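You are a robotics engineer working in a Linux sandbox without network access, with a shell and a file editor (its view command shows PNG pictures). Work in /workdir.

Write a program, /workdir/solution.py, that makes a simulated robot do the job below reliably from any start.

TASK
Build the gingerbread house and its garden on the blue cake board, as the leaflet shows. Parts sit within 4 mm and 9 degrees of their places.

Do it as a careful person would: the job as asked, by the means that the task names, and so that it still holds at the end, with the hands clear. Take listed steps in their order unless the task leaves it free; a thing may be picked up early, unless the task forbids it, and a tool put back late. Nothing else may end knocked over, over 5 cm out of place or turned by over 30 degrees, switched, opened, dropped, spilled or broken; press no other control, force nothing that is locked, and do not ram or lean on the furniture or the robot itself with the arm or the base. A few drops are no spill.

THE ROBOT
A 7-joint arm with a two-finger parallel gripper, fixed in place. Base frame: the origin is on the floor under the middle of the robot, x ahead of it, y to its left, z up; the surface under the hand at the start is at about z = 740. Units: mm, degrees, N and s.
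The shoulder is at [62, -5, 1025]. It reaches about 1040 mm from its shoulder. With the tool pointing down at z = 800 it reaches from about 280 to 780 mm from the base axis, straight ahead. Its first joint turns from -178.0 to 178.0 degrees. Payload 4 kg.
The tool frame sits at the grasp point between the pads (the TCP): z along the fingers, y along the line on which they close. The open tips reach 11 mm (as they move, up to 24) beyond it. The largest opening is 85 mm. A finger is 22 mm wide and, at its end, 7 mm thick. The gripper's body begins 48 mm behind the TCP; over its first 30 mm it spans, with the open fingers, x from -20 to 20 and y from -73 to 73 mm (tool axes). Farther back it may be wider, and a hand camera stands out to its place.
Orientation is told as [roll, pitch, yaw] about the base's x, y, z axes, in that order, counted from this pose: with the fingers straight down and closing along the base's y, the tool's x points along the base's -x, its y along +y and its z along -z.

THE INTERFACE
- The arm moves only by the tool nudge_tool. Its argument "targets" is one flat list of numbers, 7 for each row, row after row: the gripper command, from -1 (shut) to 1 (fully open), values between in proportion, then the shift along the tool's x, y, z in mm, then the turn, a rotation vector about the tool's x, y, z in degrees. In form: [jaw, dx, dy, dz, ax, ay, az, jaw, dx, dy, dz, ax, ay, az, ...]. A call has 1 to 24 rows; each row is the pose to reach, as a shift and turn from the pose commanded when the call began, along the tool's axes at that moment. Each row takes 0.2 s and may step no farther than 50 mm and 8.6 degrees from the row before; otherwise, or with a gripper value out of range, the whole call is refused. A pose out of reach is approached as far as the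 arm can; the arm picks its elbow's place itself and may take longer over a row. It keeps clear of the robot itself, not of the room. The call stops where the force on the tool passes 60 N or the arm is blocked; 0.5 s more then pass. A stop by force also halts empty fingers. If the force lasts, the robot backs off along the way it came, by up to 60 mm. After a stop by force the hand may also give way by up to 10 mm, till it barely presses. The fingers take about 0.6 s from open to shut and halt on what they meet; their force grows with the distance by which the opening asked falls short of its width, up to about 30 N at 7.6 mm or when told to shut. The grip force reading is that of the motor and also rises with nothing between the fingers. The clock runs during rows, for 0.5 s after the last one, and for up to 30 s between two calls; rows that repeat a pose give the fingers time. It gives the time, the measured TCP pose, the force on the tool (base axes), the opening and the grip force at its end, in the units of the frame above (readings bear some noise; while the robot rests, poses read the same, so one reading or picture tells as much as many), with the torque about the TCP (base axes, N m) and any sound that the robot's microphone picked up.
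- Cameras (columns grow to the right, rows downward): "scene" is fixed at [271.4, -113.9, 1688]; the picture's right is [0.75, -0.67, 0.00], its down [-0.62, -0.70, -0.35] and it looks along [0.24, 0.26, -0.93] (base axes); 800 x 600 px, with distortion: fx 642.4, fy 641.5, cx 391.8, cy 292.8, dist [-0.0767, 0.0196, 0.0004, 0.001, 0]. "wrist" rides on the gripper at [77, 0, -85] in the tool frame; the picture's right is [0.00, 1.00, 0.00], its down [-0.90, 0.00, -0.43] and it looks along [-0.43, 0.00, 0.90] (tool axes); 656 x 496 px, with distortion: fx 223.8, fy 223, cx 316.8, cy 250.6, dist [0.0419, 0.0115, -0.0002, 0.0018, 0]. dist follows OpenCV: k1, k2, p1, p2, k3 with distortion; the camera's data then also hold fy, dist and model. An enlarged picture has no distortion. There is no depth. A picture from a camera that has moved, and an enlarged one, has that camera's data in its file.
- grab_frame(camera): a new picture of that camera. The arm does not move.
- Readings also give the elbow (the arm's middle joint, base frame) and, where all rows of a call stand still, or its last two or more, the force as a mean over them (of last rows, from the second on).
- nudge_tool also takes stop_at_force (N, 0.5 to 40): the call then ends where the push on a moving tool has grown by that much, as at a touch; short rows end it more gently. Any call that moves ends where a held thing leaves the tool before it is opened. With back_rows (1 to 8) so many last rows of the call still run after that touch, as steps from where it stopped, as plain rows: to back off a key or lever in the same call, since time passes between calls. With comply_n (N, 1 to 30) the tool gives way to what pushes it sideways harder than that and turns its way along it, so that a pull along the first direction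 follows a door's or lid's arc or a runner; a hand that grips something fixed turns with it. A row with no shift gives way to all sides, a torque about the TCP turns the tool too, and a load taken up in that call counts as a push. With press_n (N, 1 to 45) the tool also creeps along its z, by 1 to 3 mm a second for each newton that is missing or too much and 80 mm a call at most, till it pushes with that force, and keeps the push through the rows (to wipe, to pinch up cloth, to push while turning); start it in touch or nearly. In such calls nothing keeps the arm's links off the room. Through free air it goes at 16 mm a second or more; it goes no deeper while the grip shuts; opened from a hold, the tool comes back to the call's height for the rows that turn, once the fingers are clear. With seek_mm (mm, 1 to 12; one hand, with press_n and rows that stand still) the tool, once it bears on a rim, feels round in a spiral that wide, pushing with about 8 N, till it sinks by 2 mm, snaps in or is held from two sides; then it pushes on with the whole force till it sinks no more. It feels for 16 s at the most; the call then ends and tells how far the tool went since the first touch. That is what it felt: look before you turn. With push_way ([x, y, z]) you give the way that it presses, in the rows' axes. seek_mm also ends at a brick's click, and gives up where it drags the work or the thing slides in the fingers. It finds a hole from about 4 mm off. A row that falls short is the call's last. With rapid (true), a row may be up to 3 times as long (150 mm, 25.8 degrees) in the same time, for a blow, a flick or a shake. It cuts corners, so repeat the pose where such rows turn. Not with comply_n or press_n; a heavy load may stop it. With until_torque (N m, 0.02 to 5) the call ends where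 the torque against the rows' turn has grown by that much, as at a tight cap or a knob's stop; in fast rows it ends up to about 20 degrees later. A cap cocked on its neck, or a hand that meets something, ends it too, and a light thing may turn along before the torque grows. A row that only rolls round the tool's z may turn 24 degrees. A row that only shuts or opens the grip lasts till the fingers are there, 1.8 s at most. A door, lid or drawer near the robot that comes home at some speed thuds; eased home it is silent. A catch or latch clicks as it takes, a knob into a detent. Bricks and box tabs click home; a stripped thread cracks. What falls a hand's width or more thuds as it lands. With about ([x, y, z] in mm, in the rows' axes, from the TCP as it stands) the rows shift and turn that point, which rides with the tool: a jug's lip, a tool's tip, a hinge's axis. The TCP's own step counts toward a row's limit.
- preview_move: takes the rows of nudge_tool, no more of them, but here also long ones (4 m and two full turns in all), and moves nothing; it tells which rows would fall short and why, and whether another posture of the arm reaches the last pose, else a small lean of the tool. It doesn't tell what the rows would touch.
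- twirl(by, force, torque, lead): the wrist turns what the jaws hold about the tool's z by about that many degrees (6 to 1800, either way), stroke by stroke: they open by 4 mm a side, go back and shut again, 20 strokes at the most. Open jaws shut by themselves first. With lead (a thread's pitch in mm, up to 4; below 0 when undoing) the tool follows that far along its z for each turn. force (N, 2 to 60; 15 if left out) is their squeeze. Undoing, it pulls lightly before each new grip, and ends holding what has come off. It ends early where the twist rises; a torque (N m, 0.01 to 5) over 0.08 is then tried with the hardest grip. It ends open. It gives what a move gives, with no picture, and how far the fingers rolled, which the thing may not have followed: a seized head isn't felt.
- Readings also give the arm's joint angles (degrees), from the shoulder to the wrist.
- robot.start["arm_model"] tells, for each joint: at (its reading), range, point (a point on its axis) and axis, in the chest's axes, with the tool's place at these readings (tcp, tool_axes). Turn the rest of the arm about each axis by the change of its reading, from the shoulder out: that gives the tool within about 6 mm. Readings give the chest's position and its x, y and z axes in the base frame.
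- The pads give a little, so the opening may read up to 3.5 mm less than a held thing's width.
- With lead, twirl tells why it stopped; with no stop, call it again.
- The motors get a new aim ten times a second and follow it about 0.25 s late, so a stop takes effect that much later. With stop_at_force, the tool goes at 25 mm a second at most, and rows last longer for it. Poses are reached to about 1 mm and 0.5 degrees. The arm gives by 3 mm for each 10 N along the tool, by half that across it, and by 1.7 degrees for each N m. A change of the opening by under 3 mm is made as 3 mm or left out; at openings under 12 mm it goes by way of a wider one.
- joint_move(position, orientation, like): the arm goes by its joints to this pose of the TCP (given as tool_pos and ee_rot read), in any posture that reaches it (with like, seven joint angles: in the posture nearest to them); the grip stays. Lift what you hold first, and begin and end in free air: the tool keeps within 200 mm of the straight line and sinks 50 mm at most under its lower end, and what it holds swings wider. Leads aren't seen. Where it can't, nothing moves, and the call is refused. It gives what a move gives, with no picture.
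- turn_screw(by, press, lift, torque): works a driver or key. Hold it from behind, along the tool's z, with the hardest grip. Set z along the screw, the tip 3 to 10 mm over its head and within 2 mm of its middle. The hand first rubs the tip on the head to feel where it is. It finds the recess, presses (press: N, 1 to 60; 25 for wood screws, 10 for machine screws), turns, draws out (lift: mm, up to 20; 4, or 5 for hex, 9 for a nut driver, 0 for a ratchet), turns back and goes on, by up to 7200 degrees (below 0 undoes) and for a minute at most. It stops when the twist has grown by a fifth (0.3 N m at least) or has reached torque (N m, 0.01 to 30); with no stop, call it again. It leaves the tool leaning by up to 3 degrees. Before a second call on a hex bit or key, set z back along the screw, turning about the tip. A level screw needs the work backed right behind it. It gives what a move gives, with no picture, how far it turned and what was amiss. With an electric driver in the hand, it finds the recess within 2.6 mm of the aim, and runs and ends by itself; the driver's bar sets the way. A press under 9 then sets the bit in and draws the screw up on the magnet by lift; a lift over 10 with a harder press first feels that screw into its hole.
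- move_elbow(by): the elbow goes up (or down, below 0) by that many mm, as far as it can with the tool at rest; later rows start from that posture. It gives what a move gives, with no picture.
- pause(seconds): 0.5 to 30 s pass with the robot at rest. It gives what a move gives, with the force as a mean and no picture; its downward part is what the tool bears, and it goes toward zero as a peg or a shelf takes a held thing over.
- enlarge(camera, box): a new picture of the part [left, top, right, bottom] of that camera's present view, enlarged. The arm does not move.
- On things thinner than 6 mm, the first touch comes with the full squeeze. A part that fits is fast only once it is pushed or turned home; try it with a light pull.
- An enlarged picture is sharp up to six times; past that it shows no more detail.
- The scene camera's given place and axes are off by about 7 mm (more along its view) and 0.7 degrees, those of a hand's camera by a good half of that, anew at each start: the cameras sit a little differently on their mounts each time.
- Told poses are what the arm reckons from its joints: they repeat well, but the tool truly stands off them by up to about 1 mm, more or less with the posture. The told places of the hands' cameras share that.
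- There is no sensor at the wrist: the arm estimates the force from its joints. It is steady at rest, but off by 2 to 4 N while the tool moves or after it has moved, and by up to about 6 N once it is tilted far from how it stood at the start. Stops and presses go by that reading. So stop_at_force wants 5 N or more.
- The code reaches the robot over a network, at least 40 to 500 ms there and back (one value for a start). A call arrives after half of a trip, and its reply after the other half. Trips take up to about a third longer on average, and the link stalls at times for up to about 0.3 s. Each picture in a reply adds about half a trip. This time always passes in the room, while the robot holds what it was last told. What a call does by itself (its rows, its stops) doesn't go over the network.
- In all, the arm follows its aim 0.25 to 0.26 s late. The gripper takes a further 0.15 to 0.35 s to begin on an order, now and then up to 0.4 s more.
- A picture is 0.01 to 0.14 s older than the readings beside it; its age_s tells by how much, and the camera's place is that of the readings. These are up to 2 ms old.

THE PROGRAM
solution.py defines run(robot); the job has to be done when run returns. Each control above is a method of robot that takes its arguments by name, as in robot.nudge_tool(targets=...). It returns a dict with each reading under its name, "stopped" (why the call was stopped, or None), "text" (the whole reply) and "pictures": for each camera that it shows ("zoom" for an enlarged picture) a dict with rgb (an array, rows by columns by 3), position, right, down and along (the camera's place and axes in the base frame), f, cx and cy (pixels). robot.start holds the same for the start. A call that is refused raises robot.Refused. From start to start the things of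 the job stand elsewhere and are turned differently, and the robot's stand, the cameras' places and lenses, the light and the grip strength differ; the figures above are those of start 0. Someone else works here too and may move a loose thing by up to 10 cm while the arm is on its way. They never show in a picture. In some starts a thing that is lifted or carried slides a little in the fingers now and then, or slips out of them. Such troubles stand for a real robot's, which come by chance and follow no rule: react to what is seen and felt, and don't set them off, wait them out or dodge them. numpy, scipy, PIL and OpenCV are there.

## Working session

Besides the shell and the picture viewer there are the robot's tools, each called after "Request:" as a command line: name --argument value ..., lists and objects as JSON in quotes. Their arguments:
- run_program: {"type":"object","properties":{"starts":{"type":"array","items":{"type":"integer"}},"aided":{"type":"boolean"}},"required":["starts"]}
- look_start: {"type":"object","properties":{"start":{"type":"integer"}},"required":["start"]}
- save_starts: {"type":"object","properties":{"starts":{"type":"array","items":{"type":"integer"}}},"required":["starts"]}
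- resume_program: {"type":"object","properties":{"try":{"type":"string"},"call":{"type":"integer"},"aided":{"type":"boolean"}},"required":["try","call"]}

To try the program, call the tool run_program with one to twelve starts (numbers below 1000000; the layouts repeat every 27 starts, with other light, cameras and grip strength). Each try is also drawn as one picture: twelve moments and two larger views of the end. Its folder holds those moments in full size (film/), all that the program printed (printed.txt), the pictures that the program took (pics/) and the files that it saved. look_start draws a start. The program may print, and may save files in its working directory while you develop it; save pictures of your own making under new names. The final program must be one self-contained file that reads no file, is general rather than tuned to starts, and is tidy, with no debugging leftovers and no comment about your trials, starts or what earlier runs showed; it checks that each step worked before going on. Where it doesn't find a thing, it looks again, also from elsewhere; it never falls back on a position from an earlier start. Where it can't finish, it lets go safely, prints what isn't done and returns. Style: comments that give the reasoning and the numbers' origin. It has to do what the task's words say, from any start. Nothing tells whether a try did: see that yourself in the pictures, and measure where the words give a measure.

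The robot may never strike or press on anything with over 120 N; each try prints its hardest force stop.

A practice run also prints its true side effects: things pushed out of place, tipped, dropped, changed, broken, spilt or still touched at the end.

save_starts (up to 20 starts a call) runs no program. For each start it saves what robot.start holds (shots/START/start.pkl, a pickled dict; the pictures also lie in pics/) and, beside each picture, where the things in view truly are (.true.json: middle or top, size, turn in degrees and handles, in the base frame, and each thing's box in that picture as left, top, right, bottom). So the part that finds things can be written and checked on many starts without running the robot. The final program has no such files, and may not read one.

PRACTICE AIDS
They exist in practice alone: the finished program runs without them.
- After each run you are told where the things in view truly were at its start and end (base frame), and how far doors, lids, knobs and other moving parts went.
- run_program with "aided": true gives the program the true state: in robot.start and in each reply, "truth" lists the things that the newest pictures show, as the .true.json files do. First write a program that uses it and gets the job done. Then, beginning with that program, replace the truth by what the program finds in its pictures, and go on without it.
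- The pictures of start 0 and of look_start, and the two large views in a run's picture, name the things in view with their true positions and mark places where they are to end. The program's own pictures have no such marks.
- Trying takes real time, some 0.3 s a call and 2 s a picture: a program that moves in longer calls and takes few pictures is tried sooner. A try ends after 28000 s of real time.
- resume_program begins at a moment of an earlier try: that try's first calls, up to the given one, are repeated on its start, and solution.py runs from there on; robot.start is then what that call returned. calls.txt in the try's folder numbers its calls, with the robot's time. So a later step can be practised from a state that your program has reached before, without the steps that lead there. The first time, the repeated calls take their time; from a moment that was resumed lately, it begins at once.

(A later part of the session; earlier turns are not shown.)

```bash
cd /workdir; cat src/z_dev.py; cat src/b_models.py; ls dev
```

```text
import json, time, os
_t0=time.process_time(); _state={'t':0,'n':0,'dir':'.'}
def _fmt(a):
    if type(a).__name__=='Fit':
        if a.T is None: return 'none'
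        e=Rotation.from_matrix(a.T[:3,:3]).as_euler('ZYX',degrees=True)
        return 'q%.2f/%.2f s%.2f n%d at %s ypr %s'%(a.quality,a.weakest,a.support,a.count,np.round(a.T[:3,3],1),np.round(e,1))
    if isinstance(a,dict) and 'tool_pos' in a:
        _state['t']=a['t']; return '%s %s o%s g%s F%s q%s %s %s'%(a['tool_pos'],a['ee_rot'],a['opening'],a['grasp_force'],a['force'],[round(x) for x in a['joint angles']],a.get('stopped') or '',a.get('heard') or '')
    if isinstance(a,np.ndarray): return str(np.round(a,2))
    if isinstance(a,(float,np.floating)): return '%.2f'%a
    return str(a)
def log(*a):
    np.set_printoptions(suppress=True,linewidth=200)
    s=' '.join(_fmt(x) for x in a)
    with open(_state['dir']+'/log.txt','a') as f: print('[%.0f/%.0f]'%(_state['t'],time.process_time()-_t0),s,file=f)
def record(view,picture,arm):
    _state['n']+=1; view.n=_state['n']; known=_state.setdefault('known',[]); b=_state.get('bench')
    for t in _truth():
        same=[k for k in known if k['name']==t['name']]; d=[np.linalg.norm(np.subtract(k['centre'],t['centre'])) for k in same]
        if b.held and _is(b.held,t) and np.linalg.norm(apply(arm.T@b.in_hand,b.held.solid.middle)-t['centre'])<25: continue
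        if not same or min(d)>2.5 or abs(same[int(np.argmin(d))]['tilt']-t['tilt'])>4:
            if same and _state['n']>7: log('MOVED',t['name'],t['centre'],t['yaw'],t['tilt'],'pic',_state['n'])
            known.insert(0,t)
def _truth():
    t=_state.get('truth') or []
    return t.get('things',[]) if isinstance(t,dict) else t
def _is(part,t): return part.name.replace('left ','').replace('right ','') in t['name']
def true_err(part,bench):
    B=[t for t in _truth() if 'board' in t['name']]; c=[t for t in _truth() if _is(part,t)]
    if not B or not c: return ''
    B=pose((*B[0]['centre'][:2],BOARD_TOP),z=heading(bench.board.T)); g=apply(part.goal,part.solid.middle)
    t=min(c,key=lambda t:np.linalg.norm(apply(B,g)-t['centre']))
    return 'TRUE %s tilt %s'%(np.round(apply(inv(B),t['centre'])-g,1),t['tilt'])
def true_off(part,T):
    if T is None: return ''
    c=[t for t in _truth() if _is(part,t)]
    if not c: return ''
    t=min(c,key=lambda t:np.linalg.norm(apply(T,part.solid.middle)-t['centre']))
    return 'true-est %s tilt %s/%.0f yaw %s/%.0f'%(np.round(apply(inv(T),t['centre'])-part.solid.middle,1),t['tilt'],angle(T[:3,2],Z),t['yaw'],heading(T))
def show(tag,views,items,bench=None):
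    if not _state.get('show'): return
    for v in views:
        im=np.ascontiguousarray((255*(v.rgb[...,::-1]/255)**.75).astype(np.uint8))
        sets=[(s,T,v,[x for i,x in enumerate(items) if i!=j],(0,255,0)) for j,(s,T) in enumerate(items)]
        if bench is not None and bench.held:
            b=copy.copy(v); b.screens=v.screens[:1]; sets.append((*bench.screens(v.T@inv(bench.arm.camera))[1],b,items,(255,0,255)))
        for s,T,w,o,c in sets:
            if np.linalg.norm(v.project(apply(T,s.middle))-v.size/2)>2000: continue
            e=Edges(s,T,w,o)
            for uv,r in zip(v.project(apply(T,e.p)),e.rim):
                if r or c[0]: cv2.circle(im,tuple(int(x) for x in np.round(uv*8)),6,c if r else (255,255,0),-1,cv2.LINE_AA,3)
        cv2.imwrite(_state['dir']+'/%03d_%s.jpg'%(v.n,tag.replace(' ','_')),im)
def _plain(x):
    if isinstance(x,dict): return {k:_plain(v) for k,v in x.items() if k not in ('rgb','text')}
    if isinstance(x,(list,tuple)): return [_plain(v) for v in x]
    if isinstance(x,np.ndarray): return x.tolist()
    return x
class Tape:
    def __init__(s,robot):
        s.r=robot; s.start=robot.start
        if 'wrist' not in s.start.get('pictures',{}): s.start={**robot.start,**robot.grab_frame(camera='wrist')}
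        s.x=0; s.Refused=robot.Refused; s.f=open('tape.txt','w'); print(json.dumps(_plain(s.start)),file=s.f)
    def __getattr__(s,name):
        def call(**kw):
            try: r=getattr(s.r,name)(**kw)
            except s.Refused as ex:
                print(json.dumps((name,str(ex))),file=s.f,flush=True); raise
            print(json.dumps((name,_plain(r))),file=s.f,flush=True); _state['truth']=r.get('truth') or _state.get('truth'); return r
        return call
MODE='full'
def survey_only(B):
    import pickle
    b=B.bench
    for p in b.parts:
        if p.base is None:
            try:
                if p.T is None: B.finder.seek(p)
                B.finder.study(p)
            except Setback as e: print(p.name,e)
    pickle.dump({t.name:(t.T,t.base and t.base.name) for t in b.things},open(_state['dir']+'/state.pkl','wb'))
def lolli_test(B):
    b,P=B.bench,B.planner
    for k in range(3):
        for p in b.parts[9:11]:
            for n in range(8):
                try:
                    if k and not n: B.carry(p,P.aside(p))
                    B.advance(b.held or p)
                    if b.in_place(p): break
                except Setback as e:
                    print(p.name,e); log('SETBACK',p.name,e)
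                    try: B.recover()
                    except Setback as e: print('recover',e)
def drop_test(B):
    global TRIES
    TRIES=30
    b,arm=B.bench,B.arm; travel=b.travel; left={b.parts[4]:1,b.parts[5]:2}; rng=np.random.default_rng(int(b.board.T[0,3]*1000))
    def dropping(T):
        p=b.held
        if left.get(p) and b.grip.width==17.7 and T[2,3]>850 and apart(arm.T,T)[0]>100:
            left[p]-=1
            path=b.way_to(T); far=[i for i,P in enumerate(path) if np.linalg.norm((P-T)[:2,3])>55]
            k=max(1,int(far[-1]*rng.uniform(.55,1)))
            arm.follow(path[:k+1],45); log('TESTDROP',p.name,arm.T[:3,3],lean(arm.T))
            keep=arm.asked; arm.jaw(30); arm.jaw(keep)
            arm.stopped='test drop'; raise Setback('test drop')
        travel(T)
    b.travel=dropping
    undone=B.undone; B.undone=lambda:[p for p in undone() if p in b.parts[:6]]
def resume_state(B):
    st=json.loads(STATE); b=B.bench; by={t.name:t for t in b.things}
    for t in b.things: t.T,t.base=None if st[t.name][0] is None else np.array(st[t.name][0]),by.get(st[t.name][1])
    for p in b.parts: p.last=p.holder.T@p.rest
    b.arm.mount,b.arm.cast=np.array(st['mount']),np.array(st['cast'])
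    b.arm.jaw(60); B.finder.take_stock()
    undone=B.undone; B.undone=lambda:[p for p in undone() if p in b.parts[:UPTO]]
UPTO=6
STATE=''
def flip_test(B):
    b,arm,P=B.bench,B.arm,B.planner; left={b.parts[4]:1,b.parts[5]:1}; rng=np.random.default_rng(int(b.board.T[0,3]))
    advance=B.advance
    def flipping(p):
        if left.get(p) and not b.held and p.base is p.holder:
            left[p]-=1; H=P.holds(p,p.T)
            for _ in range(300):
                a,c=p.T[:3,3],(b.board.T@HOUSE)[:3,3]
                xy=a+rng.uniform(.1,.8)*(c-a)+rng.normal(size=3)*25
                T=pose((*xy[:2],760),z=rng.random()*360)@(pose(y=108) if rng.random()<.7 else pose(x=108))
                T=shifted(T,(772-surface(ROOF,T)[:,2].min())*Z)
                if min(np.linalg.norm(apply(T,ROOF.middle)[:2]-apply(q.T,q.solid.middle)[:2]) for q in b.parts if q is not p)<85: continue
                mv=P.choose(p,H,b.flat,inv(b.flat.T)@T,40)
                if mv: break
            else: return advance(p)
            B.take(p,mv.grip); b.travel(b.flat.T@mv.place@inv(b.in_hand)); log('TESTDROP',p.name,arm.T[:3,3],lean(arm.T))
            keep=arm.asked; arm.jaw(mv.grip.wide); arm.follow([arm.aim@pose(-60*Z)],30); arm.jaw(keep)
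            arm.stopped='test drop'; raise Setback('test drop')
        advance(p)
    B.advance=flipping
    undone=B.undone; B.undone=lambda:[p for p in undone() if p in b.parts[:6]]
from a_geom import *  # DEV

# ------------------------------------------------------------------ the hand

PAD = 7.0          # a finger's thickness at its end
LINK = 57.1        # the length of the links on which a finger swings


def tip(opening):
    """How far the finger tips reach past the TCP: 11 mm when open, 24 when shut."""
    return 0.94 * np.sqrt(LINK ** 2 - (opening / 2 - 5.2) ** 2) - 29.6


def link(a, b, radius):
    """The outline of a bar with round ends."""
    way = np.degrees(np.arctan2(b[1] - a[1], b[0] - a[0]))
    return arc(a, radius, way + 90, way + 270, 4) + arc(b, radius, way - 90, way + 90, 4)


@lru_cache(maxsize=None)
def fingers(opening):
    """Both fingers with their four-bar linkages, in the tool frame."""
    y, z = opening / 2, tip(opening)
    swing = 33.4 - np.degrees(np.arcsin((y - 5.2) / LINK))
    knee = arc((30.6, -83.1), 31.8, swing, swing, 1)[0]
    pad = [(-11, z - 37.5), (11, z - 37.5), *arc((7, z - 4), 4, 0, 90, 3), *arc((-7, z - 4), 4, 90, 180, 3)]
    back = [(y + 5, z - 5), (y + 13, z - 5), (y + 15, z - 36), (y + 27, z - 45), (y + 25, z - 56), (y + 5, z - 46)]
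    bars = ((back, 7.5), (link((y + 7.8, z - 44.4), (12.7, -76.6), 6.5), 18.5),
            (link((y + 25.7, z - 50.9), knee, 6.5), 13.5), (link(knee, (30.6, -83.1), 8), 13.5))
    shapes = []
    for side in (-1, 1):
        shapes.append(Shape(pad, PAD / 2, None, pose((0, side * (y + PAD / 2), 0))))
        shapes += [Shape(outline, half, None, pose(z=90 * side)) for outline, half in bars]
    return Solid(shapes)


# The gripper's base, the wrist, the hand camera and the module behind it.
WRIST = Solid([
    Shape([(0, -66), (20, -66), (39, -80), (39, -145), (48, -150), (48, -330), (0, -330)], None, None),
    block(35, 103, -20, 20, -125, -76, None),
    block(35, 80, -48, 48, -175, -140, None),
])
WRIST_LENGTH = 310     # from the TCP to the middle of the wrist
CAMERA = (77, 0, -85)


@lru_cache(maxsize=None)
def finger_tips(opening):
    """Points on the rims of the pads' ends."""
    rim = [*arc((7, -4), 4, 0, 90, 2), (3.5, 0), (0, 0), (11, -9), (11, -14), (11, -19)]
    return np.array([(sx * x, sy * (opening / 2 + y), tip(opening) + z)
                     for x, z in rim for y in (0, PAD / 2, PAD) for sx in (-1, 1) for sy in (-1, 1)])


@lru_cache(maxsize=None)
def hand_points(opening):
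    return np.r_[fingers(opening).skin(5)[0], WRIST.skin(12)[0]]


# ------------------------------------------------------------------ the kit
# Sizes are those of the kit's parts. A plate's frame is at the middle of its foot,
# with z up and y through its thickness.

THICK, ROOF_THICK = 7.0, 6.0
TABLE_TOP = 740.0
SOCKET_TOP = 14.4


def plate(right, colour="ginger"):
    return Solid([Shape(mirrored(right), THICK / 2, colour)])


def rails(at, half, colour):
    """Two chamfered rails that leave 0.55 mm on each side of a plate."""
    profile = [(4.05, 0), (7.6, 0), (7.6, 9.3), (5.5, 9.3), (4.05, 7.5)]
    return [Shape(profile, half, colour, at @ pose(z=turn)) for turn in (90, -90)]


def stops(at, x):
    """The two blocks that close a slot's ends."""
    return [block(x, x + 2.35, -7.55, 7.55, 0, 7.4, "white").moved(at @ pose(z=turn)) for turn in (0, 180)]


def socket(at, colour):
    return [Shape([(2.8, 0), (7.7, 0), (6.5, SOCKET_TOP), (3.9, SOCKET_TOP), (2.8, 10.7)], None, colour, at)]


# Places on the board: its frame is at the middle of its top, y from the garden to the house.
HOUSE = pose((0, 52, 0))
FRONT, BACK = (HOUSE @ pose((0, y, 0)) for y in (-39, 39))
WALLS = [HOUSE @ pose((x, 0, 0), z=90) for x in (-44, 44)]
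TREE = pose((-88, -32, 0))
FIGURE_SLOT = pose((82, -30, 0))
FENCE_SLOTS = [pose((x, -98, 0)) for x in (-72, 72)]
SOCKETS = [pose((x, -58, 0)) for x in (-24, 24)]

BOARD_THICK = 14.0
BOARD_TOP = TABLE_TOP + BOARD_THICK
# The slab's rim is rounded, so that its upper edge shows 1.7 mm under the top.
BOARD = Solid([block(-129.7, 129.7, -117.2, 117.2, -BOARD_THICK, -1.7, "blue"),
               block(-127, 127, -114.5, 114.5, -2, 0, "edgeless")] + sum(
    [rails(at, 32.9, "white") + stops(at, 52.4) for at in (FRONT, BACK)]
    + [rails(at, 24.8, "white") for at in WALLS]
    + [rails(TREE @ pose((x, 0, 0)), 10.35, "white") for x in (-18.55, 18.55)] + [stops(TREE, 30.4)]
    + [rails(FIGURE_SLOT, 18.7, "white") + stops(FIGURE_SLOT, 20.3)]
    + [rails(at, 31.9, "white") + stops(at, 33.4) for at in FENCE_SLOTS]
    + [socket(at, "white") for at in SOCKETS], []))

# The two holders: frames at the middle of their tops, x along their length.
HOLDER_THICK = 10.0
HOLDER_SLAB = block(-162.5, 162.5, -67.5, 67.5, -HOLDER_THICK, 0, "wood")
SLOTS = [pose((45 * k, 0, 0), z=90) for k in range(-3, 4)]
FENCE_RESTS = [pose((x, 0, 0), z=90) for x in (-140, -98)]
ROOF_RESTS = [pose((x, 0, 0)) for x in (-35, 57)]
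STICK_RESTS = [pose((135, y, 0)) for y in (-46, 46)]
SLOTTED = Solid([HOLDER_SLAB] + sum([rails(at, 32, "wood") for at in SLOTS], []))
FLAT = Solid([HOLDER_SLAB] + sum([rails(at, 30, "wood") for at in FENCE_RESTS]
                                 + [socket(at, "wood") for at in STICK_RESTS], []))

# The room that the leaflet takes up: an A3 card that leans back by 27 degrees on its stand.
# Its frame is at the middle of its lower edge, y away from the reader.
LEAFLET = Solid([Shape([(-3, 0), (195, 0), (140, 272), (130, 272)], 218, None, pose(z=90))])

GABLE = [(50, 0), (50, 48.4), (59.2, 55.0), (66.5, 64.3), (62.8, 66.7), (57.3, 61.2), (0, 106)]
TIERS = [(29, 0), (29, 11.5), (19.6, 28.2), (24.3, 28.2), (14.7, 47.4), (18.8, 47.4)]
PITCH = 38.0       # of the gables' slopes
STICK = 57.0       # from the middle of a lollipop's head to the end of its stick

WINDOW = plate(GABLE)
DOOR = plate(arc((0, 34.2), 13.1, 90, 0, 6) + [(13.1, 0)] + GABLE)
SIDE = plate([(34.5, 0), (34.5, 62)])
FORKED = plate(TIERS + [(9.8, 66), (6.1, 66), (4.15, 62.4), (4.15, 34), (0, 34)], "green")
POINTED = plate([(0, 35.7), (4.15, 35.7), (4.15, 3.6), (6.1, 0)] + TIERS + [(0.3, 86)], "green")
FIGURE = plate([(0, 19), (5.4, 0), (18.9, 0), (18.9, 11), (11, 29), (11, 36)] + arc((20.3, 40.7), 4.7, -90, 90, 6)
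               + [(5, 47.5)] + arc((0, 56.8), 11, -50, 90, 8))
FENCE = plate([(32, 0), (32, 26.4), (24, 33.2), (16, 26.4), (8, 33.2), (0, 26.4)])
ROOF = Solid([block(-34.6, 34.6, -54, 54, 0, ROOF_THICK, "ginger"),
              Shape([(0, 6), (8.9, 6), (8.7, 19), (7.4, 22.5), (4.5, 25.3), (0, 25.3)], None, "red")])
CHIMNEY = Solid([Shape(mirrored([(0, 12.3), (15.9, 0), (15.9, 33.3)]), 10.9, "ginger"),
                 block(-16.2, 16.2, -11.2, 11.2, 33.3, 36.5, "white")])


def lollipop(colour):
    """Its frame is at the middle of the head, with the stick along -z."""
    band = Shape([(0, -2.6), (11, -2.6), (11, 2.6), (0, 2.6)], None, colour)
    stick = Shape([(0, -STICK), (2, -STICK), (2, -9), (0, -9)], None, "white")
    return Solid([Ball(10.1, colour), band, stick])
aim.py
at.sh
bias.py
boardfit.py
boardfit2.py
boardfit3.py
boardopt.py
boardz.py
cal.pkl
cal2.pkl
cmp.py
colours.py
data.py
dbg1.py
dbg2.py
dbg3.py
dbg4.py
dbg5.py
dbg6.py
dbg7.py
ds.py
dumpholds.py
dumpstate.py
dumpviews.py
ed.py
endcheck.py
entries.py
findb.py
hold.py
holdtest.py
hov.py
inspect_solution.py
kin.py
landings.py
lolli.py
lolli2.py
mem.py
mkresume.py
partfit.py
partopt.py
pinch_probe.py
pinches.py
plantest.py
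pmodels.py
poses16.pkl
probe_solution.py
pw.py
r1018.json
r1025.json
rect.py
roofnormal.py
rooftest.py
scenecal16.pkl
setstate.sh
shapes.py
state0.pkl
state1.pkl
state10.pkl
state1018u.pkl
state12.pkl
state13.pkl
state14.pkl
state15.pkl
state17.pkl
state17b.pkl
state18.pkl
state2.pkl
state20.pkl
state20b.pkl
state22.pkl
state24.pkl
state3.pkl
state4.pkl
state5.pkl
state7.pkl
state8.pkl
state9.pkl
stud.py
stud2.py
sum.py
tools.py
unused.py
why.py
why2.py
xbase.py
xtra.py
```

```bash
cd /workdir; cat src/g_finder.py
```

```text
from f_bench import *  # DEV

# ------------------------------------------------------------------ finding things

GOOD = 0.55        # a right pose has over this share of its outline on the pictures' edges
SLIP = 0.55        # mm; a held part that stays put seems to move by 0.2 mm at most from picture to picture
ON_TABLE = (8, 8, 0.3, 0.03, 0.03, 3)     # the freedom of a slab that lies on the table
ON_MOUNT = (4, 4, 6, 0.5, 0.5, 0.5)       # the hand camera's told pose is off by about 4 mm and 0.4 degrees

SLAB = Solid(BOARD.shapes[:1])
# For the first search: the board's top in a rim of table, and the foot of the leaflet on the table.
RIMMED_BOARD = Pattern(*[("blue", (-130, -117, 0), (130, 117, 0))] * 4,
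                       *[("wood", (s * 132, -130, -13), (s * 145, 130, -13)) for s in (-1, 1)],
                       *[("wood", (-130, s * 120, -13), (130, s * 133, -13)) for s in (-1, 1)])
LEAFLET_FOOT = Pattern(*[("white", (s * 208, 1, 2), (s * x, 9, 18)) for s in (-1, 1) for x in (0, 170)],
                       *[("wood", (s * 210, -20, 0), (0, -2, 0)) for s in (-1, 1)],
                       *[("wood", (s * 214, -5, 0), (s * 245, 9, 18)) for s in (-1, 1)])


def bounds(solid, T, more=0.0):
    """The corners of a box around a solid."""
    return apply(T, list(itertools.product(*zip(solid.low - more, solid.high + more))))


def levelled(T, z):
    return pose((*T[:2, 3], z), z=heading(T))


def surface(solid, T):
    return apply(T, solid.patches(200)[0])


def stayed(part, T):
    """Whether a pose is the part's known one, but for the errors of measurement."""
    return np.all(np.less(part.kind.error(T, part.T), (2.5, 4)))


def merit(found):
    return found.support


def best_fit(solid, starts, views, freedom, others=(), reaches=(5,), pivot=None):
    """The best of the fits from each of some poses. A wide scan can be led astray by
    shadows and a narrow one can fall short, so more than one reach may be tried."""
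    fits = [fit(solid, T, views, freedom, others, reach, T @ pose(solid.middle) if pivot is None else pivot)
            for T in starts for reach in reaches]
    return max(fits, key=merit, default=Fit(None))


def right_side_up(T, views, others):
    """A roof's pose, or that turned over: its outline is the same either way, and only the knob tells."""
    knob = np.array(list(itertools.product((-3, 3), (-3, 3), (13, 17, 21))))

    def redness(S):
        points, before = apply(S, knob), [(Solid(ROOF.shapes[:1]), S), *others]
        return sum(np.sum(sample(v.colour("red"), v.project(points[v.sees(points, before)])) - 0.4) for v in views)

    return max(T, T @ pose(ROOF_THICK * Z, x=180), key=redness)


def blue_patch(picture):
    """Where a picture shows a light blue patch as large as the board, or None."""
    view = View(picture, camera_pose(picture))
    cells = np.mgrid[-1000:1000:10, -1000:1000:10].transpose(1, 2, 0)
    uv = view.project(np.dstack([cells, np.full(cells.shape[:2], BOARD_TOP)]))
    # The floor and the clothes have blue in them too, but are darker than the picture's average.
    light = view.smooth(1.0)[..., 2] > np.median(view.rgb)
    blue = sample(view.colour("blue") * light, uv)
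    share = cv2.blur(blue, (19, 19)) - 0.7 * cv2.blur(blue, (45, 45))
    best = np.unravel_index(share.argmax(), share.shape)
    return np.r_[cells[best], TABLE_TOP] if share[best] > 0.2 else None


class Finder:
    """Finds the things on the bench and keeps the bench's account of them up to date."""

    def __init__(self, bench):
        self.bench, self.arm = bench, bench.arm

    def climb(self, height):
        """Lift the hand to a height. Beside the robot's body the arm may not get all the way;
        240 mm will do, as the house is 153 mm high and a move by the joints sinks 50 mm at most.
        Short of that, the tool is turned upright as it rises, which takes the wrist away from the body."""
        arm, enough = self.arm, TABLE_TOP + 240
        for way, least in ((arm.T[:3, 2], height - 10), (-Z, enough)):
            if arm.T[2, 3] < least:
                T = shifted(arm.T, (height - arm.T[2, 3]) * Z)
                T[:3, :3] = Rotation.align_vectors(way, T[:3, 2])[0].as_matrix() @ T[:3, :3]
                with contextlib.suppress(Setback):
                    arm.follow([arm.chain.drawn_in(T)])
        if arm.T[2, 3] < enough:
            raise Setback("the hand can't be lifted clear")

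    def overview(self, spot):
        """Three wide pictures around a spot, from well above the leaflet's top."""
        reach = np.clip(np.hypot(*spot[:2]) - 220, 390, 520)
        bearing = np.degrees(np.arctan2(spot[1], spot[0]))
        # The nearer end comes first, but the other one if the arm has just balked.
        way = 1 if (np.degrees(self.arm.q[0]) < bearing) != self.arm.cramped else -1
        views = []
        for turn in (-22, 0, 22):
            T = pose(z=bearing + way * turn) @ pose((reach, 0, TABLE_TOP + 360), z=180) @ DOWN @ pose(y=20)
            if self.bench.leaflet.T is None or self.arm.cramped:
                # Till it is known where the leaflet stands, and to go by the joints, the hand has to be above it.
                self.climb(T[2, 3])
                self.arm.unwind(T)
            self.bench.travel(T)
            views.append(self.bench.look(apply(T @ self.arm.camera, [(-78, -100, 100), (78, 15, 100)]), 0))
        return views

    def spots_to_try(self):
        """Where the board may be: by the first pictures, by the scene camera once the arm
        has moved, and at last all around the front of the robot."""
        for picture in self.arm.robot.start["pictures"].values():
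            yield blue_patch(picture)
        for bearing in (0, 70, -70):
            yield apply(pose(z=bearing), 550 * X)
            yield blue_patch(self.arm.call("grab_frame", camera="scene")["pictures"]["scene"])

    def find_board(self, views, centre, reach, mount=None):
        """Find the board by its outline first, as the rails are too much alike to be matched
        from far off; then they tell which way round it lies. mount is as for fit()."""
        clues = Clues(views)
        places = clues.spots("blue", grid(centre, reach, 15, [BOARD_TOP]), 50, 120)
        slabs = clues.hunt(RIMMED_BOARD, spun(0 * Z, places, 10), (10, 10, 0, 0, 0, 5), keep=1, count=400)
        fits = [fit(SLAB, T @ pose(z=turn), views, ON_TABLE, reach=20, mount=mount) for T in slabs for turn in (0, 90)]
        slab = max(fits, key=merit, default=Fit(None))
        log("slab", slab)  # DEV
        if slab.quality < GOOD:
            return False
        self.remount(slab.mount, views)
        found = best_fit(BOARD, [slab.T, slab.T @ pose(z=180)], views, ON_TABLE, reaches=[4])
        log("board", found, untwist(slab.mount))  # DEV
        self.bench.move(self.bench.board, levelled(found.T, BOARD_TOP))
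        return True

    def remount(self, correction, views):
        self.arm.mount = self.arm.mount @ correction
        for view in views:
            view.T = view.T @ correction

    def survey(self):
        """Find everything, and learn how the hand camera sits on its mount."""
        bench, arm = self.bench, self.arm
        for thing in bench.things:
            thing.T = None
        arm.jaw(85)
        for spot in self.spots_to_try():
            if spot is not None:
                views = self.overview(spot)
                for view in views:
                    view.wobble = 2.0       # the camera's mount isn't known yet
                # The table fills most of these pictures.
                self.balance(views, np.concatenate([v.chroma()[::8, ::8].reshape(-1, 2) for v in views]), WOOD_CHROMA)
                if self.find_board(views, spot, 350, ON_MOUNT):
                    break
        else:
            raise Setback("the board isn't to be seen")
        top = apply(bench.board.T, grid(0 * Z, 110, 8, [0]))
        shades = [sample(v.chroma(), v.project(top[v.sees(top)])) for v in views]
        self.balance(views, np.concatenate(shades), BLUE_CHROMA)
        for part in bench.parts:
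            part.base = part.holder
        self.find_leaflet(views)
        for holder in (bench.slotted, bench.flat):
            self.find_holder(holder, views)
        show("overview", views, bench.around(bench.leaflet))  # DEV
        views += self.calibrate(views)
        self.find_leaflet(views[:3])
        # A holder that was partly out of the pictures may have been taken the wrong way round.
        for holder in (bench.slotted, bench.flat):
            views += bench.tour(apply(holder.T, grid(0 * Z, 1, 0.1, [0]) * [230, 110, 0]), 2, [holder])
            self.find_holder(holder, views)
        self.take_stock(views)

    def take_stock(self, views=None):
        """Check on everything from above, and look for what isn't where it was."""
        bench = self.bench
        if views is None:
            views = self.overview(bench.board.T[:3, 3])
            self.follow_board(views)
            for holder in (bench.slotted, bench.flat):
                self.follow_holder(holder, views)
        missing = []
        for part in bench.parts:
            if part is not bench.held and part.T is not None:
                found = self.refit(part, views)
                if found.quality > GOOD:
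                    # What was measured from near by stands, unless the part seems to have moved.
                    if part.base is not bench.board:
                        part.T = found.T
                    elif not stayed(part, found.T):
                        part.T, part.base = found.T, None
                # Built parts hide and shade each other, so it takes more to call one of them gone.
                elif found.count > 15 and found.quality < (0.25 if part.base is bench.board else GOOD):
                    missing.append((part, found.quality))
        for part, _ in missing:
            part.last, part.T, part.base = part.T, None, None
        for part in bench.parts:
            if part is not bench.held and part.T is None:
                self.search(part, views, bench.board.T[:3, 3], 450)
        for part, quality in missing:
            if part.T is None and quality > 0.25:
                part.T = part.last
        show("stock", views, bench.around(bench.leaflet))  # DEV

    def follow_board(self, views):
        bench = self.bench
        found = fit(BOARD, bench.board.T, views, ON_TABLE, bench.around(bench.board, bench.leaflet), reach=5)
        log("board", found)  # DEV
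        if found.quality > GOOD:
            bench.move(bench.board, levelled(found.T, BOARD_TOP))
        elif not self.find_board(views, bench.board.T[:3, 3], 200):
            raise Setback("the board isn't to be seen")

    def follow_holder(self, holder, views):
        """A holder is much the colour of the table, so it is found by the parts on it."""
        bench, parts = self.bench, [part for part in self.bench.parts if part.base is holder]
        if not parts:
            return
        packed = joined([(part.solid, inv(holder.T) @ part.T) for part in parts])
        found = fit(packed, holder.T, views, ON_TABLE, reach=8)
        if found.quality < 0.45:
            places = grid(apply(holder.T, packed.middle), 130, 8, [holder.T[2, 3] + packed.middle[2]])
            poses = spun(packed.middle, places, 6)
            poses = poses[angle(poses[:, :3, 0], holder.T[:3, 0]) < 50]
            clues = Clues(views, bench.around(*parts))
            starts = clues.hunt(packed, poses, (6, 6, 0, 0, 0, 3), keep=3, count=300)
            found = best_fit(packed, starts, views, ON_TABLE, reaches=[7])
        log(holder.name, found)  # DEV
        if found.quality > 0.45:
            bench.move(holder, levelled(found.T, TABLE_TOP + HOLDER_THICK))

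    def find_leaflet(self, views):
        """It stands behind the board and faces the robot."""
        centre, clues = self.bench.board.T[:3, 3], Clues(views)
        poses = spun(0 * Z, grid(centre, 380, 12, [TABLE_TOP]), 6)
        back = poses[:, :3, 1]
        poses = poses[(angle(back, poses[:, :3, 3] - centre) < 30) & (angle(back, centre * [1, 1, 0]) < 60)]
        self.bench.leaflet.T = clues.hunt(LEAFLET_FOOT, poses, (8, 8, 0, 0, 0, 3), keep=1, count=240)[0]

    def find_holder(self, holder, views):
        """The trees mark the slotted holder, and a roof's knob the flat one."""
        bench, level = self.bench, TABLE_TOP + HOLDER_THICK
        colour, anchor = ("green", (0, 0, 25)) if holder is bench.slotted else ("red", (-35, 0, 18))
        parts = [part for part in bench.parts if part.holder is holder]
        clues = Clues(views, bench.around(holder, *parts))
        places = clues.spots(colour, grid(bench.board.T[:3, 3], 450, 8, [level + anchor[2]]), 3, 2000)
        packed = joined([(part.solid, part.rest) for part in parts])
        starts = clues.hunt(packed, spun(anchor, places, 6), (8, 8, 0, 0, 0, 3), keep=3, count=300)
        found = best_fit(packed, starts, views, ON_TABLE, reaches=[7])
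        log(holder.name, found)  # DEV
        if found.quality < 0.3:
            raise Setback(f"the {holder.name} isn't to be seen")
        holder.T = levelled(found.T, level)
        for part in parts:
            part.T = holder.T @ part.rest

    def balance(self, views, shades, known):
        """Take the camera's colour cast from the shades of a surface of known colour."""
        self.arm.cast = np.clip(self.arm.cast + np.median(shades, 0) - known, -0.25, 0.25)
        for view in views:
            view.cast = self.arm.cast
            view.forget()

    def calibrate(self, distant):
        """Solve for the board's pose and the camera's mount together, from four sides and
        from afar. Here too the bare slab comes first."""
        bench = self.bench
        views = bench.tour(surface(BOARD, bench.board.T), 4, [bench.board], turning=True) + distant
        for view in distant:
            view.wobble = 0.6
        for solid, reach in ((SLAB, 20), (SLAB, 6), (BOARD, 3), (BOARD, 1.5)):
            found = fit(solid, levelled(bench.board.T, BOARD_TOP), views, ON_TABLE, reach=reach, mount=ON_MOUNT)
            log("calibrated", found, untwist(found.mount))  # DEV
            bench.board.T = found.T
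            self.remount(found.mount, views)
        if found.quality < GOOD:
            raise Setback("the board moved while it was being measured")
        return views[:-len(distant)]

    def refit(self, part, views, freedom=None):
        """The pose of a part that should be resting where it was last known."""
        freedom = freedom or ((2, 2, 0.7, 3, 3, 3) if part.kind.round else (2, 2, 0.5, 0.6, 0.3, 1.5))
        others = self.bench.around(part, self.bench.leaflet)
        found = best_fit(part.solid, [part.T], views, freedom, others, (2, 4))
        log("confirm", part.name, found)  # DEV
        return found

    def confirm(self, part, view, freedom=None, least=GOOD):
        found = self.refit(part, [view], freedom)
        if found.quality > least and found.count > 10:
            part.T = found.T
        return part.T is found.T

    def measure(self, part, views, others):
        """The pose of a part that may have tipped a little. Among like-coloured neighbours a
        wrong pose can fit well, so one counts for less the more it cuts into them or has moved."""
        def likelihood(found):
            depth = -room(apply(found.T, part.solid.skin(4)[0]), others)
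            distance, turn = part.kind.error(found.T, part.T)
            moved = 0 if part.kind.round else distance + turn
            return found.support + 0.1 * found.weakest - 0.2 * max(depth - 1.3, 0) - 0.008 * moved

        fits = [best_fit(part.solid, [T], views, (3, 3, 3, 6, 6, 6), others, [reach])
                for T in part.kind.tipped(part.T) for reach in (2, 5)]
        # Rails hide a plate's foot, but they also keep it from going sideways.
        if part.kind.flat:
            fits.append(best_fit(part.solid, [part.T], views, (1.5, 0.4, 0.4, 1, 0.5, 1), others, (1.5, 3), part.T))
        return max(fits, key=likelihood)

    def study(self, part, views=()):
        """Measure a part that may have tipped or shifted, from near by and from two sides, or
        from two more if those leave a doubt. views are any pictures of it that there are already."""
        bench, expected, views, settled = self.bench, part.T, list(views), 0
        others, face = bench.around(part, bench.leaflet), expected[:3, 1] if part.kind.flat else None
        built = part.kind.error(expected, bench.board.T @ part.goal)[0] < 30
        for count in (2, 4):
            views += bench.tour(surface(part.solid, expected), count - len(views), [part], views, face=face)
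            # On the board, it is measured against the board in each picture.
            for view in views[settled:] if built else []:
                found = self.fit_board(view, expected)
                if found.quality > GOOD:
                    view.shift(bench.board.T @ inv(found.T))
            settled = len(views)
            found = self.measure(part, views, others)
            log("study", part.name, found, true_off(part, found.T))  # DEV
            show("study " + part.name, views, [(part.solid, found.T)])  # DEV
            # A fit that stays where the part was left needs less support from the pictures.
            still = stayed(part, found.T)
            if found.quality > (0.5 if still else 0.7):
                part.T = part.kind.plain(found.T)
                return
            if count == 4 or not still or found.quality < 0.3:
                if self.search(part, views, expected[:3, 3], 110):
                    return
        part.last, part.T = expected, None
        raise Setback("it isn't where it was")

    def seek(self, part):
        """Look from three more sides around where a lost part was last known to be."""
        centre = np.r_[part.last[:2, 3], TABLE_TOP]
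        views = self.bench.tour(grid(centre, 160, 25, [BOARD_TOP + 10]), 3)
        if not self.search(part, views, centre, 250):
            raise Setback("it isn't to be seen")

    def fit_board(self, view, place):
        """The board as one view shows it, best known around a place on it."""
        bench = self.bench
        found = best_fit(BOARD, [bench.board.T], [view], (2, 2, 0.2, 0.03, 0.03, 0.5),
                         bench.around(bench.board, bench.leaflet), (1.2, 3), pose(place[:3, 3]))
        log("board", found)  # DEV
        return found

    def check_board(self, view, place):
        """Refine the board's pose around a place on it."""
        found = self.fit_board(view, place)
        if found.quality > GOOD:
            self.bench.move(self.bench.board, levelled(found.T, BOARD_TOP))
        return found.quality > GOOD

    def check_hold(self, view, pushed=False):
        """Measure how the held part sits in the fingers; False if it can't be made out.

        The camera sees a plate edge on, and can't tell how far that has slid along its line
        of sight. Other parts are also looked for where they would be after a slide: down by
        their weight, or up if they may have been pushed against something.
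        """
        bench, part, grip = self.bench, self.bench.held, self.bench.grip
        tool, others = view.T @ inv(self.arm.camera), bench.around(bench.leaflet)
        bare = copy.copy(view)
        bare.screens = view.screens[:1]

        def after(drops, shift):
            starts = [shifted(tool @ bench.gripped, -drop * Z) for drop in drops]
            return best_fit(part.solid, starts, [bare], (*shift, *grip.contact.play), others, (2, 4), tool @ grip.pivot)

        found = after([0], (1, 0.5, 0.7))
        log("hold", "q%.2f/%.2f s%.2f n%d" % (found.quality, found.weakest, found.support, found.count), untwist(inv(tool @ grip.pivot) @ found.T @ grip.T @ grip.pivot), true_off(part, found.T))  # DEV
        if not (part.kind.flat or grip.contact is FACES):
            slid = after([-3, -6, -9, -12] if pushed else [2, 5, 8], (2, 0.5, 2))
            # A ball's outline tells too little of its distance to show a slide along the line of sight.
            plain = not part.kind.round or view.across(slid.T, found.T) > SLIP
            if plain and slid.quality > 0.7 and slid.support > found.support + 0.12:
                log("slid", "q%.2f/%.2f s%.2f n%d" % (slid.quality, slid.weakest, slid.support, slid.count), untwist(inv(tool @ grip.pivot) @ slid.T @ grip.T @ grip.pivot), true_off(part, slid.T))  # DEV
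                found, bench.gripped = slid, inv(tool) @ slid.T
        if found.quality > GOOD:
            bench.trued &= view.across(found.T, tool @ bench.in_hand) < SLIP
            if not bench.trued:
                bench.in_hand = inv(tool) @ found.T
        return found.quality > GOOD

    def true_stick(self, view):
        """Measure the lean of a held lollipop, which may have turned by some degrees as the pads
        closed. Its stick is as grey as the sockets and rails, but stands out from the blue board."""
        bench = self.bench
        bench.trued = False
        self.check_hold(view)
        tool = view.T @ inv(self.arm.camera)
        head = (tool @ bench.in_hand)[:3, 3]
        turns = np.mgrid[-12:12.1:0.4, -12:12.1:0.4, :1].reshape(3, -1).T
        leans = (tool @ bench.gripped)[:3, :3] @ Rotation.from_rotvec(turns, degrees=True).as_matrix()
        axes = -leans[:, None, :, 2]
        sight = unit(head + STICK * axes - view.eye)
        side = unit(np.cross(axes, sight))
        # For each lean, points on the outline: along both sides of the lower half, and round the end.
        along = np.r_[np.arange(30, STICK, 3), np.full(7, STICK), np.arange(30, STICK, 3)][:, None]
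        around = np.radians(np.r_[np.full(9, -90), np.linspace(-60, 60, 7), np.full(9, 90)])[:, None]
        normals = np.sin(around) * side + np.cos(around) * np.cross(axes, side)
        outline, out = head + along * axes + 2 * normals, unit(np.cross(sight, np.cross(normals, sight)))
        inner, outer = (view.project(outline + gap * out) for gap in (-0.6, 0.6))
        # log(red / blue) is about -0.33 for the board and 0 for the stick.
        grey = view.chroma().sum(2).clip(-0.4, -0.05)
        # The outlines of the fingers and the head must not pass for the stick's.
        before = view.cover([view.screens[0], (Solid(bench.held.solid.shapes[:2]), tool @ bench.in_hand)])
        free = np.float32(cv2.distanceTransform(1 - before, cv2.DIST_L2, 3) > 0.5 * view.scale(head))
        contrast = (sample(grey, inner) - sample(grey, outer)) * sample(free, inner) * sample(free, outer)
        # A point on a clear edge gives 0.3. Under five of them tell nothing, and the least lean is the likeliest.
        best = np.argmax(contrast.sum(1).clip(1.5) - 0.008 * np.sum(turns ** 2, 1))
        log("stick", turns[best], contrast[best].sum(), contrast[best, 9:16].mean())  # DEV
        T = pose(head)
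        T[:3, :3] = leans[best]
        bench.gripped = bench.in_hand = inv(tool) @ T
        bench.trued = True
        show("stick", [view], [], bench)  # DEV

    def search(self, part, views, centre, reach):
        """Look through the views for a part that may be lying anywhere within reach."""
        bench, kind = self.bench, part.kind
        others = bench.around(part, bench.leaflet)
        clues = Clues(views, bench.around(part), part.solid.radius)
        # What belongs on top of the house may also have come to rest there.
        heights = TABLE_TOP + np.arange(5, max(80, part.goal[2, 3] + 40), 6)
        places = clues.spots(kind.colour, grid(centre, reach, 5, heights), 4, 400)
        if kind.round:
            # First the head, then the way its stick points.
            heads = clues.hunt(Solid(part.solid.shapes[:1]), spun(0 * Z, places, 360), (4, 4, 4, 0, 0, 0), keep=2)
            stances = [pose(y=lean) for lean in range(0, 140, 6)]
            starts = [T for H in heads
                      for T in clues.hunt(part.solid, spun(0 * Z, [H[:3, 3]], 6, stances), (1, 1, 1, 3, 3, 3), keep=2)]
        else:
            # Most often it rests level on the table or a slab, but it may also lean on something.
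            middle = part.solid.middle
            level = [shifted(S, -apply(S, middle) * [1, 1, 0]) for S in kind.stances]
            starts = clues.hunt(part.solid, spun(0 * Z, bench.ground(places), 15, level), (4, 4, 0, 0, 0, 8), keep=4)
            starts += clues.hunt(part.solid, spun(middle, places, 20, kind.stances), (4, 4, 4, 6, 6, 10), keep=6)
        # What slips out over its place may also have dropped right in.
        starts.append(bench.board.T @ part.goal)
        fits = [best_fit(part.solid, [T], views, (4, 4, 4, 8, 8, 8), others, [4]) for T in starts]
        for found in fits if part.solid is ROOF else []:
            found.T = right_side_up(found.T, views, others)
        for f in fits: log("  candidate", f, room(surface(part.solid, f.T) + 2.5 * Z, others))  # DEV

        def possible(T):
            """It can't be inside other things, given that its height is known to 2.5 mm and
            the rest to 2, nor any higher than they could hold it."""
            points = surface(part.solid, T)
            return room(points + 2.5 * Z, others) > -2 and points[:, 2].min() < TABLE_TOP + 110

        fits = [f for f in fits if f.quality > GOOD and f.count > 20 and possible(f.T)]
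        if fits:
            found = max(fits, key=merit)
            log("search", part.name, found, true_off(part, found.T))  # DEV
            part.T, part.base = kind.plain(found.T), None
        return bool(fits)
```

```bash
cd /workdir; cat src/f_bench.py; tail -45 runs/091_start2018/calls.txt | tr '\n' ';'; ls runs/091_start2018/pics | tail -60 | tr '\n' ' '; cat dev/mkresume.py; cat dev/at.sh dev/setstate.sh; ls *.py
```

```text
from e_parts import *  # DEV

# ------------------------------------------------------------------ the bench and getting about on it

CLUTTER = 800.0    # the cloths and boxes around the work reach about 60 mm above the table
MARGIN = 12.0      # kept to everything on the way from place to place
CLOSE = (3.3, 7.5)  # mm and degrees: the task's 4 and 9, less what a measurement may be off by


class Relief:
    """The height of whatever is within MARGIN of each spot around the robot."""

    CELL, REACH = 4.0, 1200.0

    def __init__(self, things):
        heights = np.full((int(2 * self.REACH / self.CELL),) * 2, CLUTTER, np.float32)
        for solid, T in things:
            points = apply(T, solid.skin(3 if solid.radius < 200 else 10)[0])
            np.maximum.at(heights, self.cells(points), points[:, 2])
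        size = 2 * int(MARGIN / self.CELL) + 1
        self.heights = cv2.dilate(heights, cv2.getStructuringElement(cv2.MORPH_ELLIPSE, (size, size)))

    def cells(self, points):
        k = ((points[..., :2] + self.REACH) / self.CELL).astype(int).clip(0, int(2 * self.REACH / self.CELL) - 1)
        return k[..., 0], k[..., 1]

    def lift(self, poses, points):
        """How far each pose has to go up for its points to clear everything."""
        p = apply(poses, points)
        return (self.heights[self.cells(p)] + MARGIN - p[..., 2]).max(-1)


def room(points, things):
    """How near each set of points comes to the table or the things, up to 5 mm."""
    gaps = [solid.distance(apply(inv(T), points), 5).min(-1) for solid, T in things]
    return np.min([points[..., 2].min(-1) - TABLE_TOP, *gaps], 0).clip(max=5)


def arch(needs):
    """The lowest heights, one for each need, that meet them all without a dip between."""
    heights = np.array(needs, float)
    for i, j in itertools.combinations(range(len(needs)), 2):
        heights[i:j + 1] = np.maximum(heights[i:j + 1], np.linspace(needs[i], needs[j], j - i + 1))
    return heights


class Bench:
    """Where everything is, and the ways for the hand between it."""

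    def __init__(self, arm):
        self.arm = arm
        self.board, self.leaflet = Thing("board", BOARD), Thing("leaflet", LEAFLET)
        self.slotted, self.flat = Thing("slotted holder", SLOTTED), Thing("flat holder", FLAT)
        self.parts = kit(self.slotted, self.flat)
        self.slabs = [self.board, self.slotted, self.flat]
        self.things = [*self.slabs, self.leaflet, *self.parts]
        # The part in the fingers, the grip on it, and its pose in the tool frame: as it
        # was gripped and as it was last seen.
        self.held, self.grip, self.gripped, self.in_hand = None, None, None, None
        self.trued = False        # a held lollipop's lean has been measured, and it hasn't shifted since

    def around(self, *leaving):
        """The (solid, pose) pairs of the things that have been found, without these."""
        return [(t.solid, t.T) for t in self.things if t.T is not None and t not in (self.held, *leaving)]

    def screens(self, T):
        """What of the hand and its load would stand before the camera with the tool at T."""
        hand = [(fingers(round(max(self.arm.opening, 1))), T)]
        return hand + [(self.held.solid, T @ self.in_hand)] if self.held else hand

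    def look(self, points, margin=10):
        view = self.arm.look(points, margin)
        view.screens = self.screens(view.T @ inv(self.arm.camera))
        return view

    def move(self, thing, T):
        """Note a thing's new pose, and take along what rests on it."""
        for part in self.parts:
            if part.base is thing and part.T is not None:
                part.T = T @ inv(thing.T) @ part.T
        thing.T = T

    def in_place(self, part):
        if part is self.held or part.T is None:
            return False
        return np.all(np.less(part.kind.error(part.T, self.board.T @ part.goal), CLOSE))

    def ground(self, points):
        """These points, let down on the table or on the slab that is under them."""
        points = np.c_[points[:, :2], np.full(len(points), TABLE_TOP)]
        for slab in self.slabs:
            points[slab.under(points), 2] = slab.T[2, 3]
        return points

    def relief(self):
        return Relief(self.around())

    def moving_points(self, opening=None):
        """The surface of the hand and of what it holds, in the tool frame."""
        points = hand_points(round(self.arm.asked if opening is None else opening))
        return np.r_[points, apply(self.in_hand, self.held.solid.skin(5)[0])] if self.held else points

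    def route(self, A, joints, B):
        """Poses that lead up from A, over everything and down to B, or None.

        The tool turns as the joints would take it from their angles at A, which keeps the
        last joint within its range. The way bows toward the robot where that saves a climb,
        and is drawn in where the climb takes it out of reach.
        """
        chain, points, relief = self.arm.chain, self.moving_points(), self.relief()
        q = np.r_[[joints], chain.solve(B)[0]]
        steps = int(max(np.linalg.norm(B[:2, 3] - A[:2, 3]) / 17, np.degrees(np.abs(q[1] - q[0]).max()) / 3.5)) + 1
        share = np.linspace(0, 1, 2 * (steps // 2) + 3)[:, None]
        level = chain.forward(q[0] + share * (q[1] - q[0]))[0]
        level[0], level[-1] = A, B
        line = A[:3, 3] + share * (B[:3, 3] - A[:3, 3])
        ways = []
        for bow in (0, 50, 100):
            poses = level.copy()
            poses[:, :3, 3] = line - unit(line * [1, 1, 0]) * bow * np.sin(np.pi * share)
            for _ in range(2):
                poses[1:-1] = chain.drawn_in(poses[1:-1])
                poses[:, 2, 3] = line[:, 2]
                poses[:, 2, 3] = arch(line[:, 2] + relief.lift(poses, points).clip(0))
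            ways.append((poses[:, 2, 3].max() + bow / 2, poses[::2]))
        for _, poses in sorted(ways, key=lambda way: way[0]):
            # A repeated pose keeps the lagging arm from cutting a corner.
            rise = [poses[0]] * 2 if poses[0, 2, 3] > A[2, 3] + 1 else []
            fall = [poses[-1]] * 2 if poses[-1, 2, 3] > B[2, 3] + 1 else []
            path = [*rise, *poses[1:-1], *fall, B]
            if chain.solve(path, roll=180, slack=5)[1].all():
                return path
        return None

    def way_to(self, T):
        """A route from here to T, if need be by way of a high pose near the robot."""
        arm = self.arm
        path = self.route(arm.T, arm.q, T)
        if path is None:
            bearing = np.degrees(np.arctan2(*(arm.T + T)[1::-1, 3]))
            via = pose(z=bearing) @ pose((450, 0, TABLE_TOP + 300), z=180) @ DOWN
            legs = self.route(arm.T, arm.q, via), self.route(via, arm.chain.solve(via)[0][0], T)
            path = [*legs[0], *legs[1]] if all(legs) else None
        return path

    def travel(self, T):
        path = self.way_to(T)
        if path is None:
            self.arm.cramped = True
            raise Setback("there is no clear way there")
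        self.arm.follow(path, 45)
        self.arm.raise_elbow()

    def backdrop(self, T):
        """A pose of the tool near T and turned like it, from which the held lollipop's
        stick is seen before the bare board, with 18 mm of blue all around its end."""
        end = apply(T @ self.in_hand, -STICK * Z)
        back = unit((T @ self.arm.camera)[:3, 3] - end)
        spots = apply(self.board.T, grid(0 * Z, 96, 8, [1]))
        patches = (spots[:, None] + grid(0 * Z, 18.5, 6, [0])).reshape(-1, 3)
        hidden = [s.hides(apply(inv(P), patches), apply(inv(P), end + 5000 * back), 0) for s, P in self.around()]
        hidden = np.any(hidden, 0).reshape(len(spots), -1).mean(1)
        shifts = np.concatenate([spots + back * height / back[2] - end for height in (65, 95, 125)])
        poses = shifted(np.repeat(T[None], len(shifts), 0), shifts)
        cost = 20 * np.tile(hidden, 3) + np.linalg.norm(shifts, axis=1) / 100
        poses = poses[np.argsort(cost)[:150]]
        fine = (self.relief().lift(poses, self.moving_points()) < 0) & self.arm.chain.solve(poses, roll=170)[1]
        return next(iter(poses[fine]), T)

    def viewpoints(self, target, distance):
        """Clear, reachable tool poses that have the target this far from the camera, in the
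        part of the picture that the fingers leave free."""
        poses = []
        for yaw, pitch, aside, up in itertools.product(range(0, 360, 20), (-20, 0, 20), (-25, 0, 25), (10, 25)):
            T = pose(z=yaw) @ DOWN @ pose(y=pitch)
            C = T @ self.arm.camera
            poses.append(shifted(T, target - apply(C @ pose(x=up, y=aside), distance * Z)))
        poses = np.array(poses)
        poses = poses[(self.relief().lift(poses, self.moving_points()) < 0) & (self.arm.chain.stretch(poses) < -15)]
        q, reached = self.arm.chain.solve(poses) if len(poses) else (np.zeros((0, 7)), [])
        return poses[reached], q[reached]

    def tour(self, points, count, leaving=(), earlier=(), turning=False, face=None):
        """Look at these points from so many sides, each one well apart from those before.
        With turning, the tool's headings are well apart too. face is the normal of a
        plate, which tells little when seen edge on, and is best seen from outside the house."""
        centre = (points.min(0) + points.max(0)) / 2
        distance = max(165.0, 1.3 * np.linalg.norm(points - centre, axis=1).max())
        options = [self.viewpoints(centre, distance + more) for more in (0, 70)]
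        poses, q = (np.concatenate(c) for c in zip(*options))
        cameras = poses @ self.arm.camera
        ways = cameras[:, :3, 3] - centre
        own = np.linalg.norm(ways, axis=1) / 100 + ((angle(ways, Z) - 27) / 15) ** 2
        # The arm follows badly with its elbow nearly shut or its wrist nearly straight. Once it
        # has balked, some chance comes into the choice, so that the same pose isn't tried again.
        elbow, wrist = np.degrees(np.abs(q[:, [3, 5]])).T
        own += ((elbow - 120).clip(0) / 8) ** 2 + ((25 - wrist).clip(0) / 12) ** 2
        own += min(self.arm.balks, 3) * np.random.default_rng(self.arm.balks).random(len(own))
        if face is not None:
            outward = (centre - (self.board.T @ HOUSE)[:3, 3]) @ face
            own += ((0.6 - np.abs(unit(ways) @ face)).clip(0) / 0.15) ** 2
            own += 2 * (ways @ face * outward < 0) * (abs(outward) < 50)
        probes = points[np.random.default_rng(0).permutation(len(points))[:40]]
        others, views = self.around(*leaving), []
        for _ in range(count):
            cost = own + 0.5 * np.abs(q - self.arm.q).max(1)
            for view in [*earlier, *views]:
                cost += ((45 - angle(ways, view.eye - centre)).clip(0) / 15) ** 2
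                cost += turning * ((75 - angle(cameras[:, :3, 0], view.T[:3, 0])).clip(0) / 15) ** 2
            best = np.argsort(cost)[:25]
            for i in best:
                view = View(self.arm.lens, cameras[i], screens=self.screens(poses[i]))
                cost[i] += 8 * (1 - view.sees(probes, others).mean())
            for i in best[np.argsort(cost[best])][:8]:
                if self.way_to(poses[i]):
                    self.travel(poses[i])
                    views.append(self.look(points))
                    break
        if not views:
            raise Setback("there is no place to look from")
        return views
196 459.6 s nudge_tool;197 459.7 s enlarge;198 462.7 s nudge_tool;199 463.6 s move_elbow;200 463.8 s enlarge;201 473.3 s nudge_tool;202 473.4 s enlarge;203 476.3 s nudge_tool;204 476.4 s enlarge;205 479.3 s nudge_tool;206 479.4 s enlarge;207 485.1 s nudge_tool;208 485.3 s enlarge;209 488.0 s nudge_tool;210 488.1 s enlarge;211 491.3 s nudge_tool;212 492.2 s move_elbow;213 492.5 s enlarge;214 502.1 s nudge_tool;215 502.2 s enlarge;216 504.7 s nudge_tool;217 504.8 s enlarge;218 507.7 s nudge_tool;219 507.8 s enlarge;220 513.4 s nudge_tool;221 513.6 s enlarge;222 516.1 s nudge_tool;223 516.2 s enlarge;224 519.2 s nudge_tool;225 520.2 s move_elbow;226 520.3 s enlarge;227 530.5 s nudge_tool;228 530.6 s enlarge;229 533.4 s nudge_tool;230 533.5 s enlarge;231 536.4 s nudge_tool;232 536.5 s enlarge;233 542.4 s nudge_tool;234 542.5 s enlarge;235 545.3 s nudge_tool;236 545.4 s enlarge;237 548.6 s nudge_tool;238 549.5 s move_elbow;239 549.6 s enlarge;240 557.4 s nudge_tool;208_zoom.json 208_zoom.png 210_zoom.json 210_zoom.png 212_zoom.json 212_zoom.png 214_zoom.json 214_zoom.png 216_zoom.json 216_zoom.png 219_zoom.json 219_zoom.png 222_zoom.json 222_zoom.png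 224_zoom.json 224_zoom.png 226_zoom.json 226_zoom.png 228_zoom.json 228_zoom.png 230_zoom.json 230_zoom.png 233_zoom.json 233_zoom.png 236_zoom.json 236_zoom.png 238_zoom.json 238_zoom.png 240_zoom.json 240_zoom.png 242_zoom.json 242_zoom.png 244_zoom.json 244_zoom.png 247_zoom.json 247_zoom.png 250_zoom.json 250_zoom.png 252_zoom.json 252_zoom.png 254_zoom.json 254_zoom.png 256_zoom.json 256_zoom.png 258_zoom.json 258_zoom.png 261_zoom.json 261_zoom.png 264_zoom.json 264_zoom.png 266_zoom.json 266_zoom.png 268_zoom.json 268_zoom.png 270_zoom.json 270_zoom.png 272_zoom.json 272_zoom.png 275_zoom.json 275_zoom.png import sys,time; sys.path.insert(0,'/workdir')
from replay import *
m=replay(sys.argv[1],show=False,limit=int(sys.argv[2]))
B=m._state['builder']; b=B.bench
st={t.name:(None if t.T is None else t.T.tolist(),t.base and t.base.name) for t in b.things}
st['mount']=b.arm.mount.tolist(); st['cast']=b.arm.cast.tolist()
json.dump(st,open(sys.argv[3],'w'))
print([(t.name,t.base and t.base.name) for t in b.parts])
#!/bin/bash
# at.sh run pattern before after
grep -n -m1 -B${3:-12} -A${4:-6} -E "$2" /workdir/runs/$1/log.txt | sed -E 's/^[0-9]+[-:]//; s/ sd \[[^]]*\]//' | cut -c1-${5:-190}
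#!/bin/bash
# after build.py: put a state into solution.py
python - "$1" <<'P'
import sys
s=open('/workdir/solution.py').read().replace("STATE=''","STATE=%r"%open(sys.argv[1]).read())
open('/workdir/solution.py','w').write(s)
P
build.py
dump.py
mosaic.py
replay.py
solution.py
```

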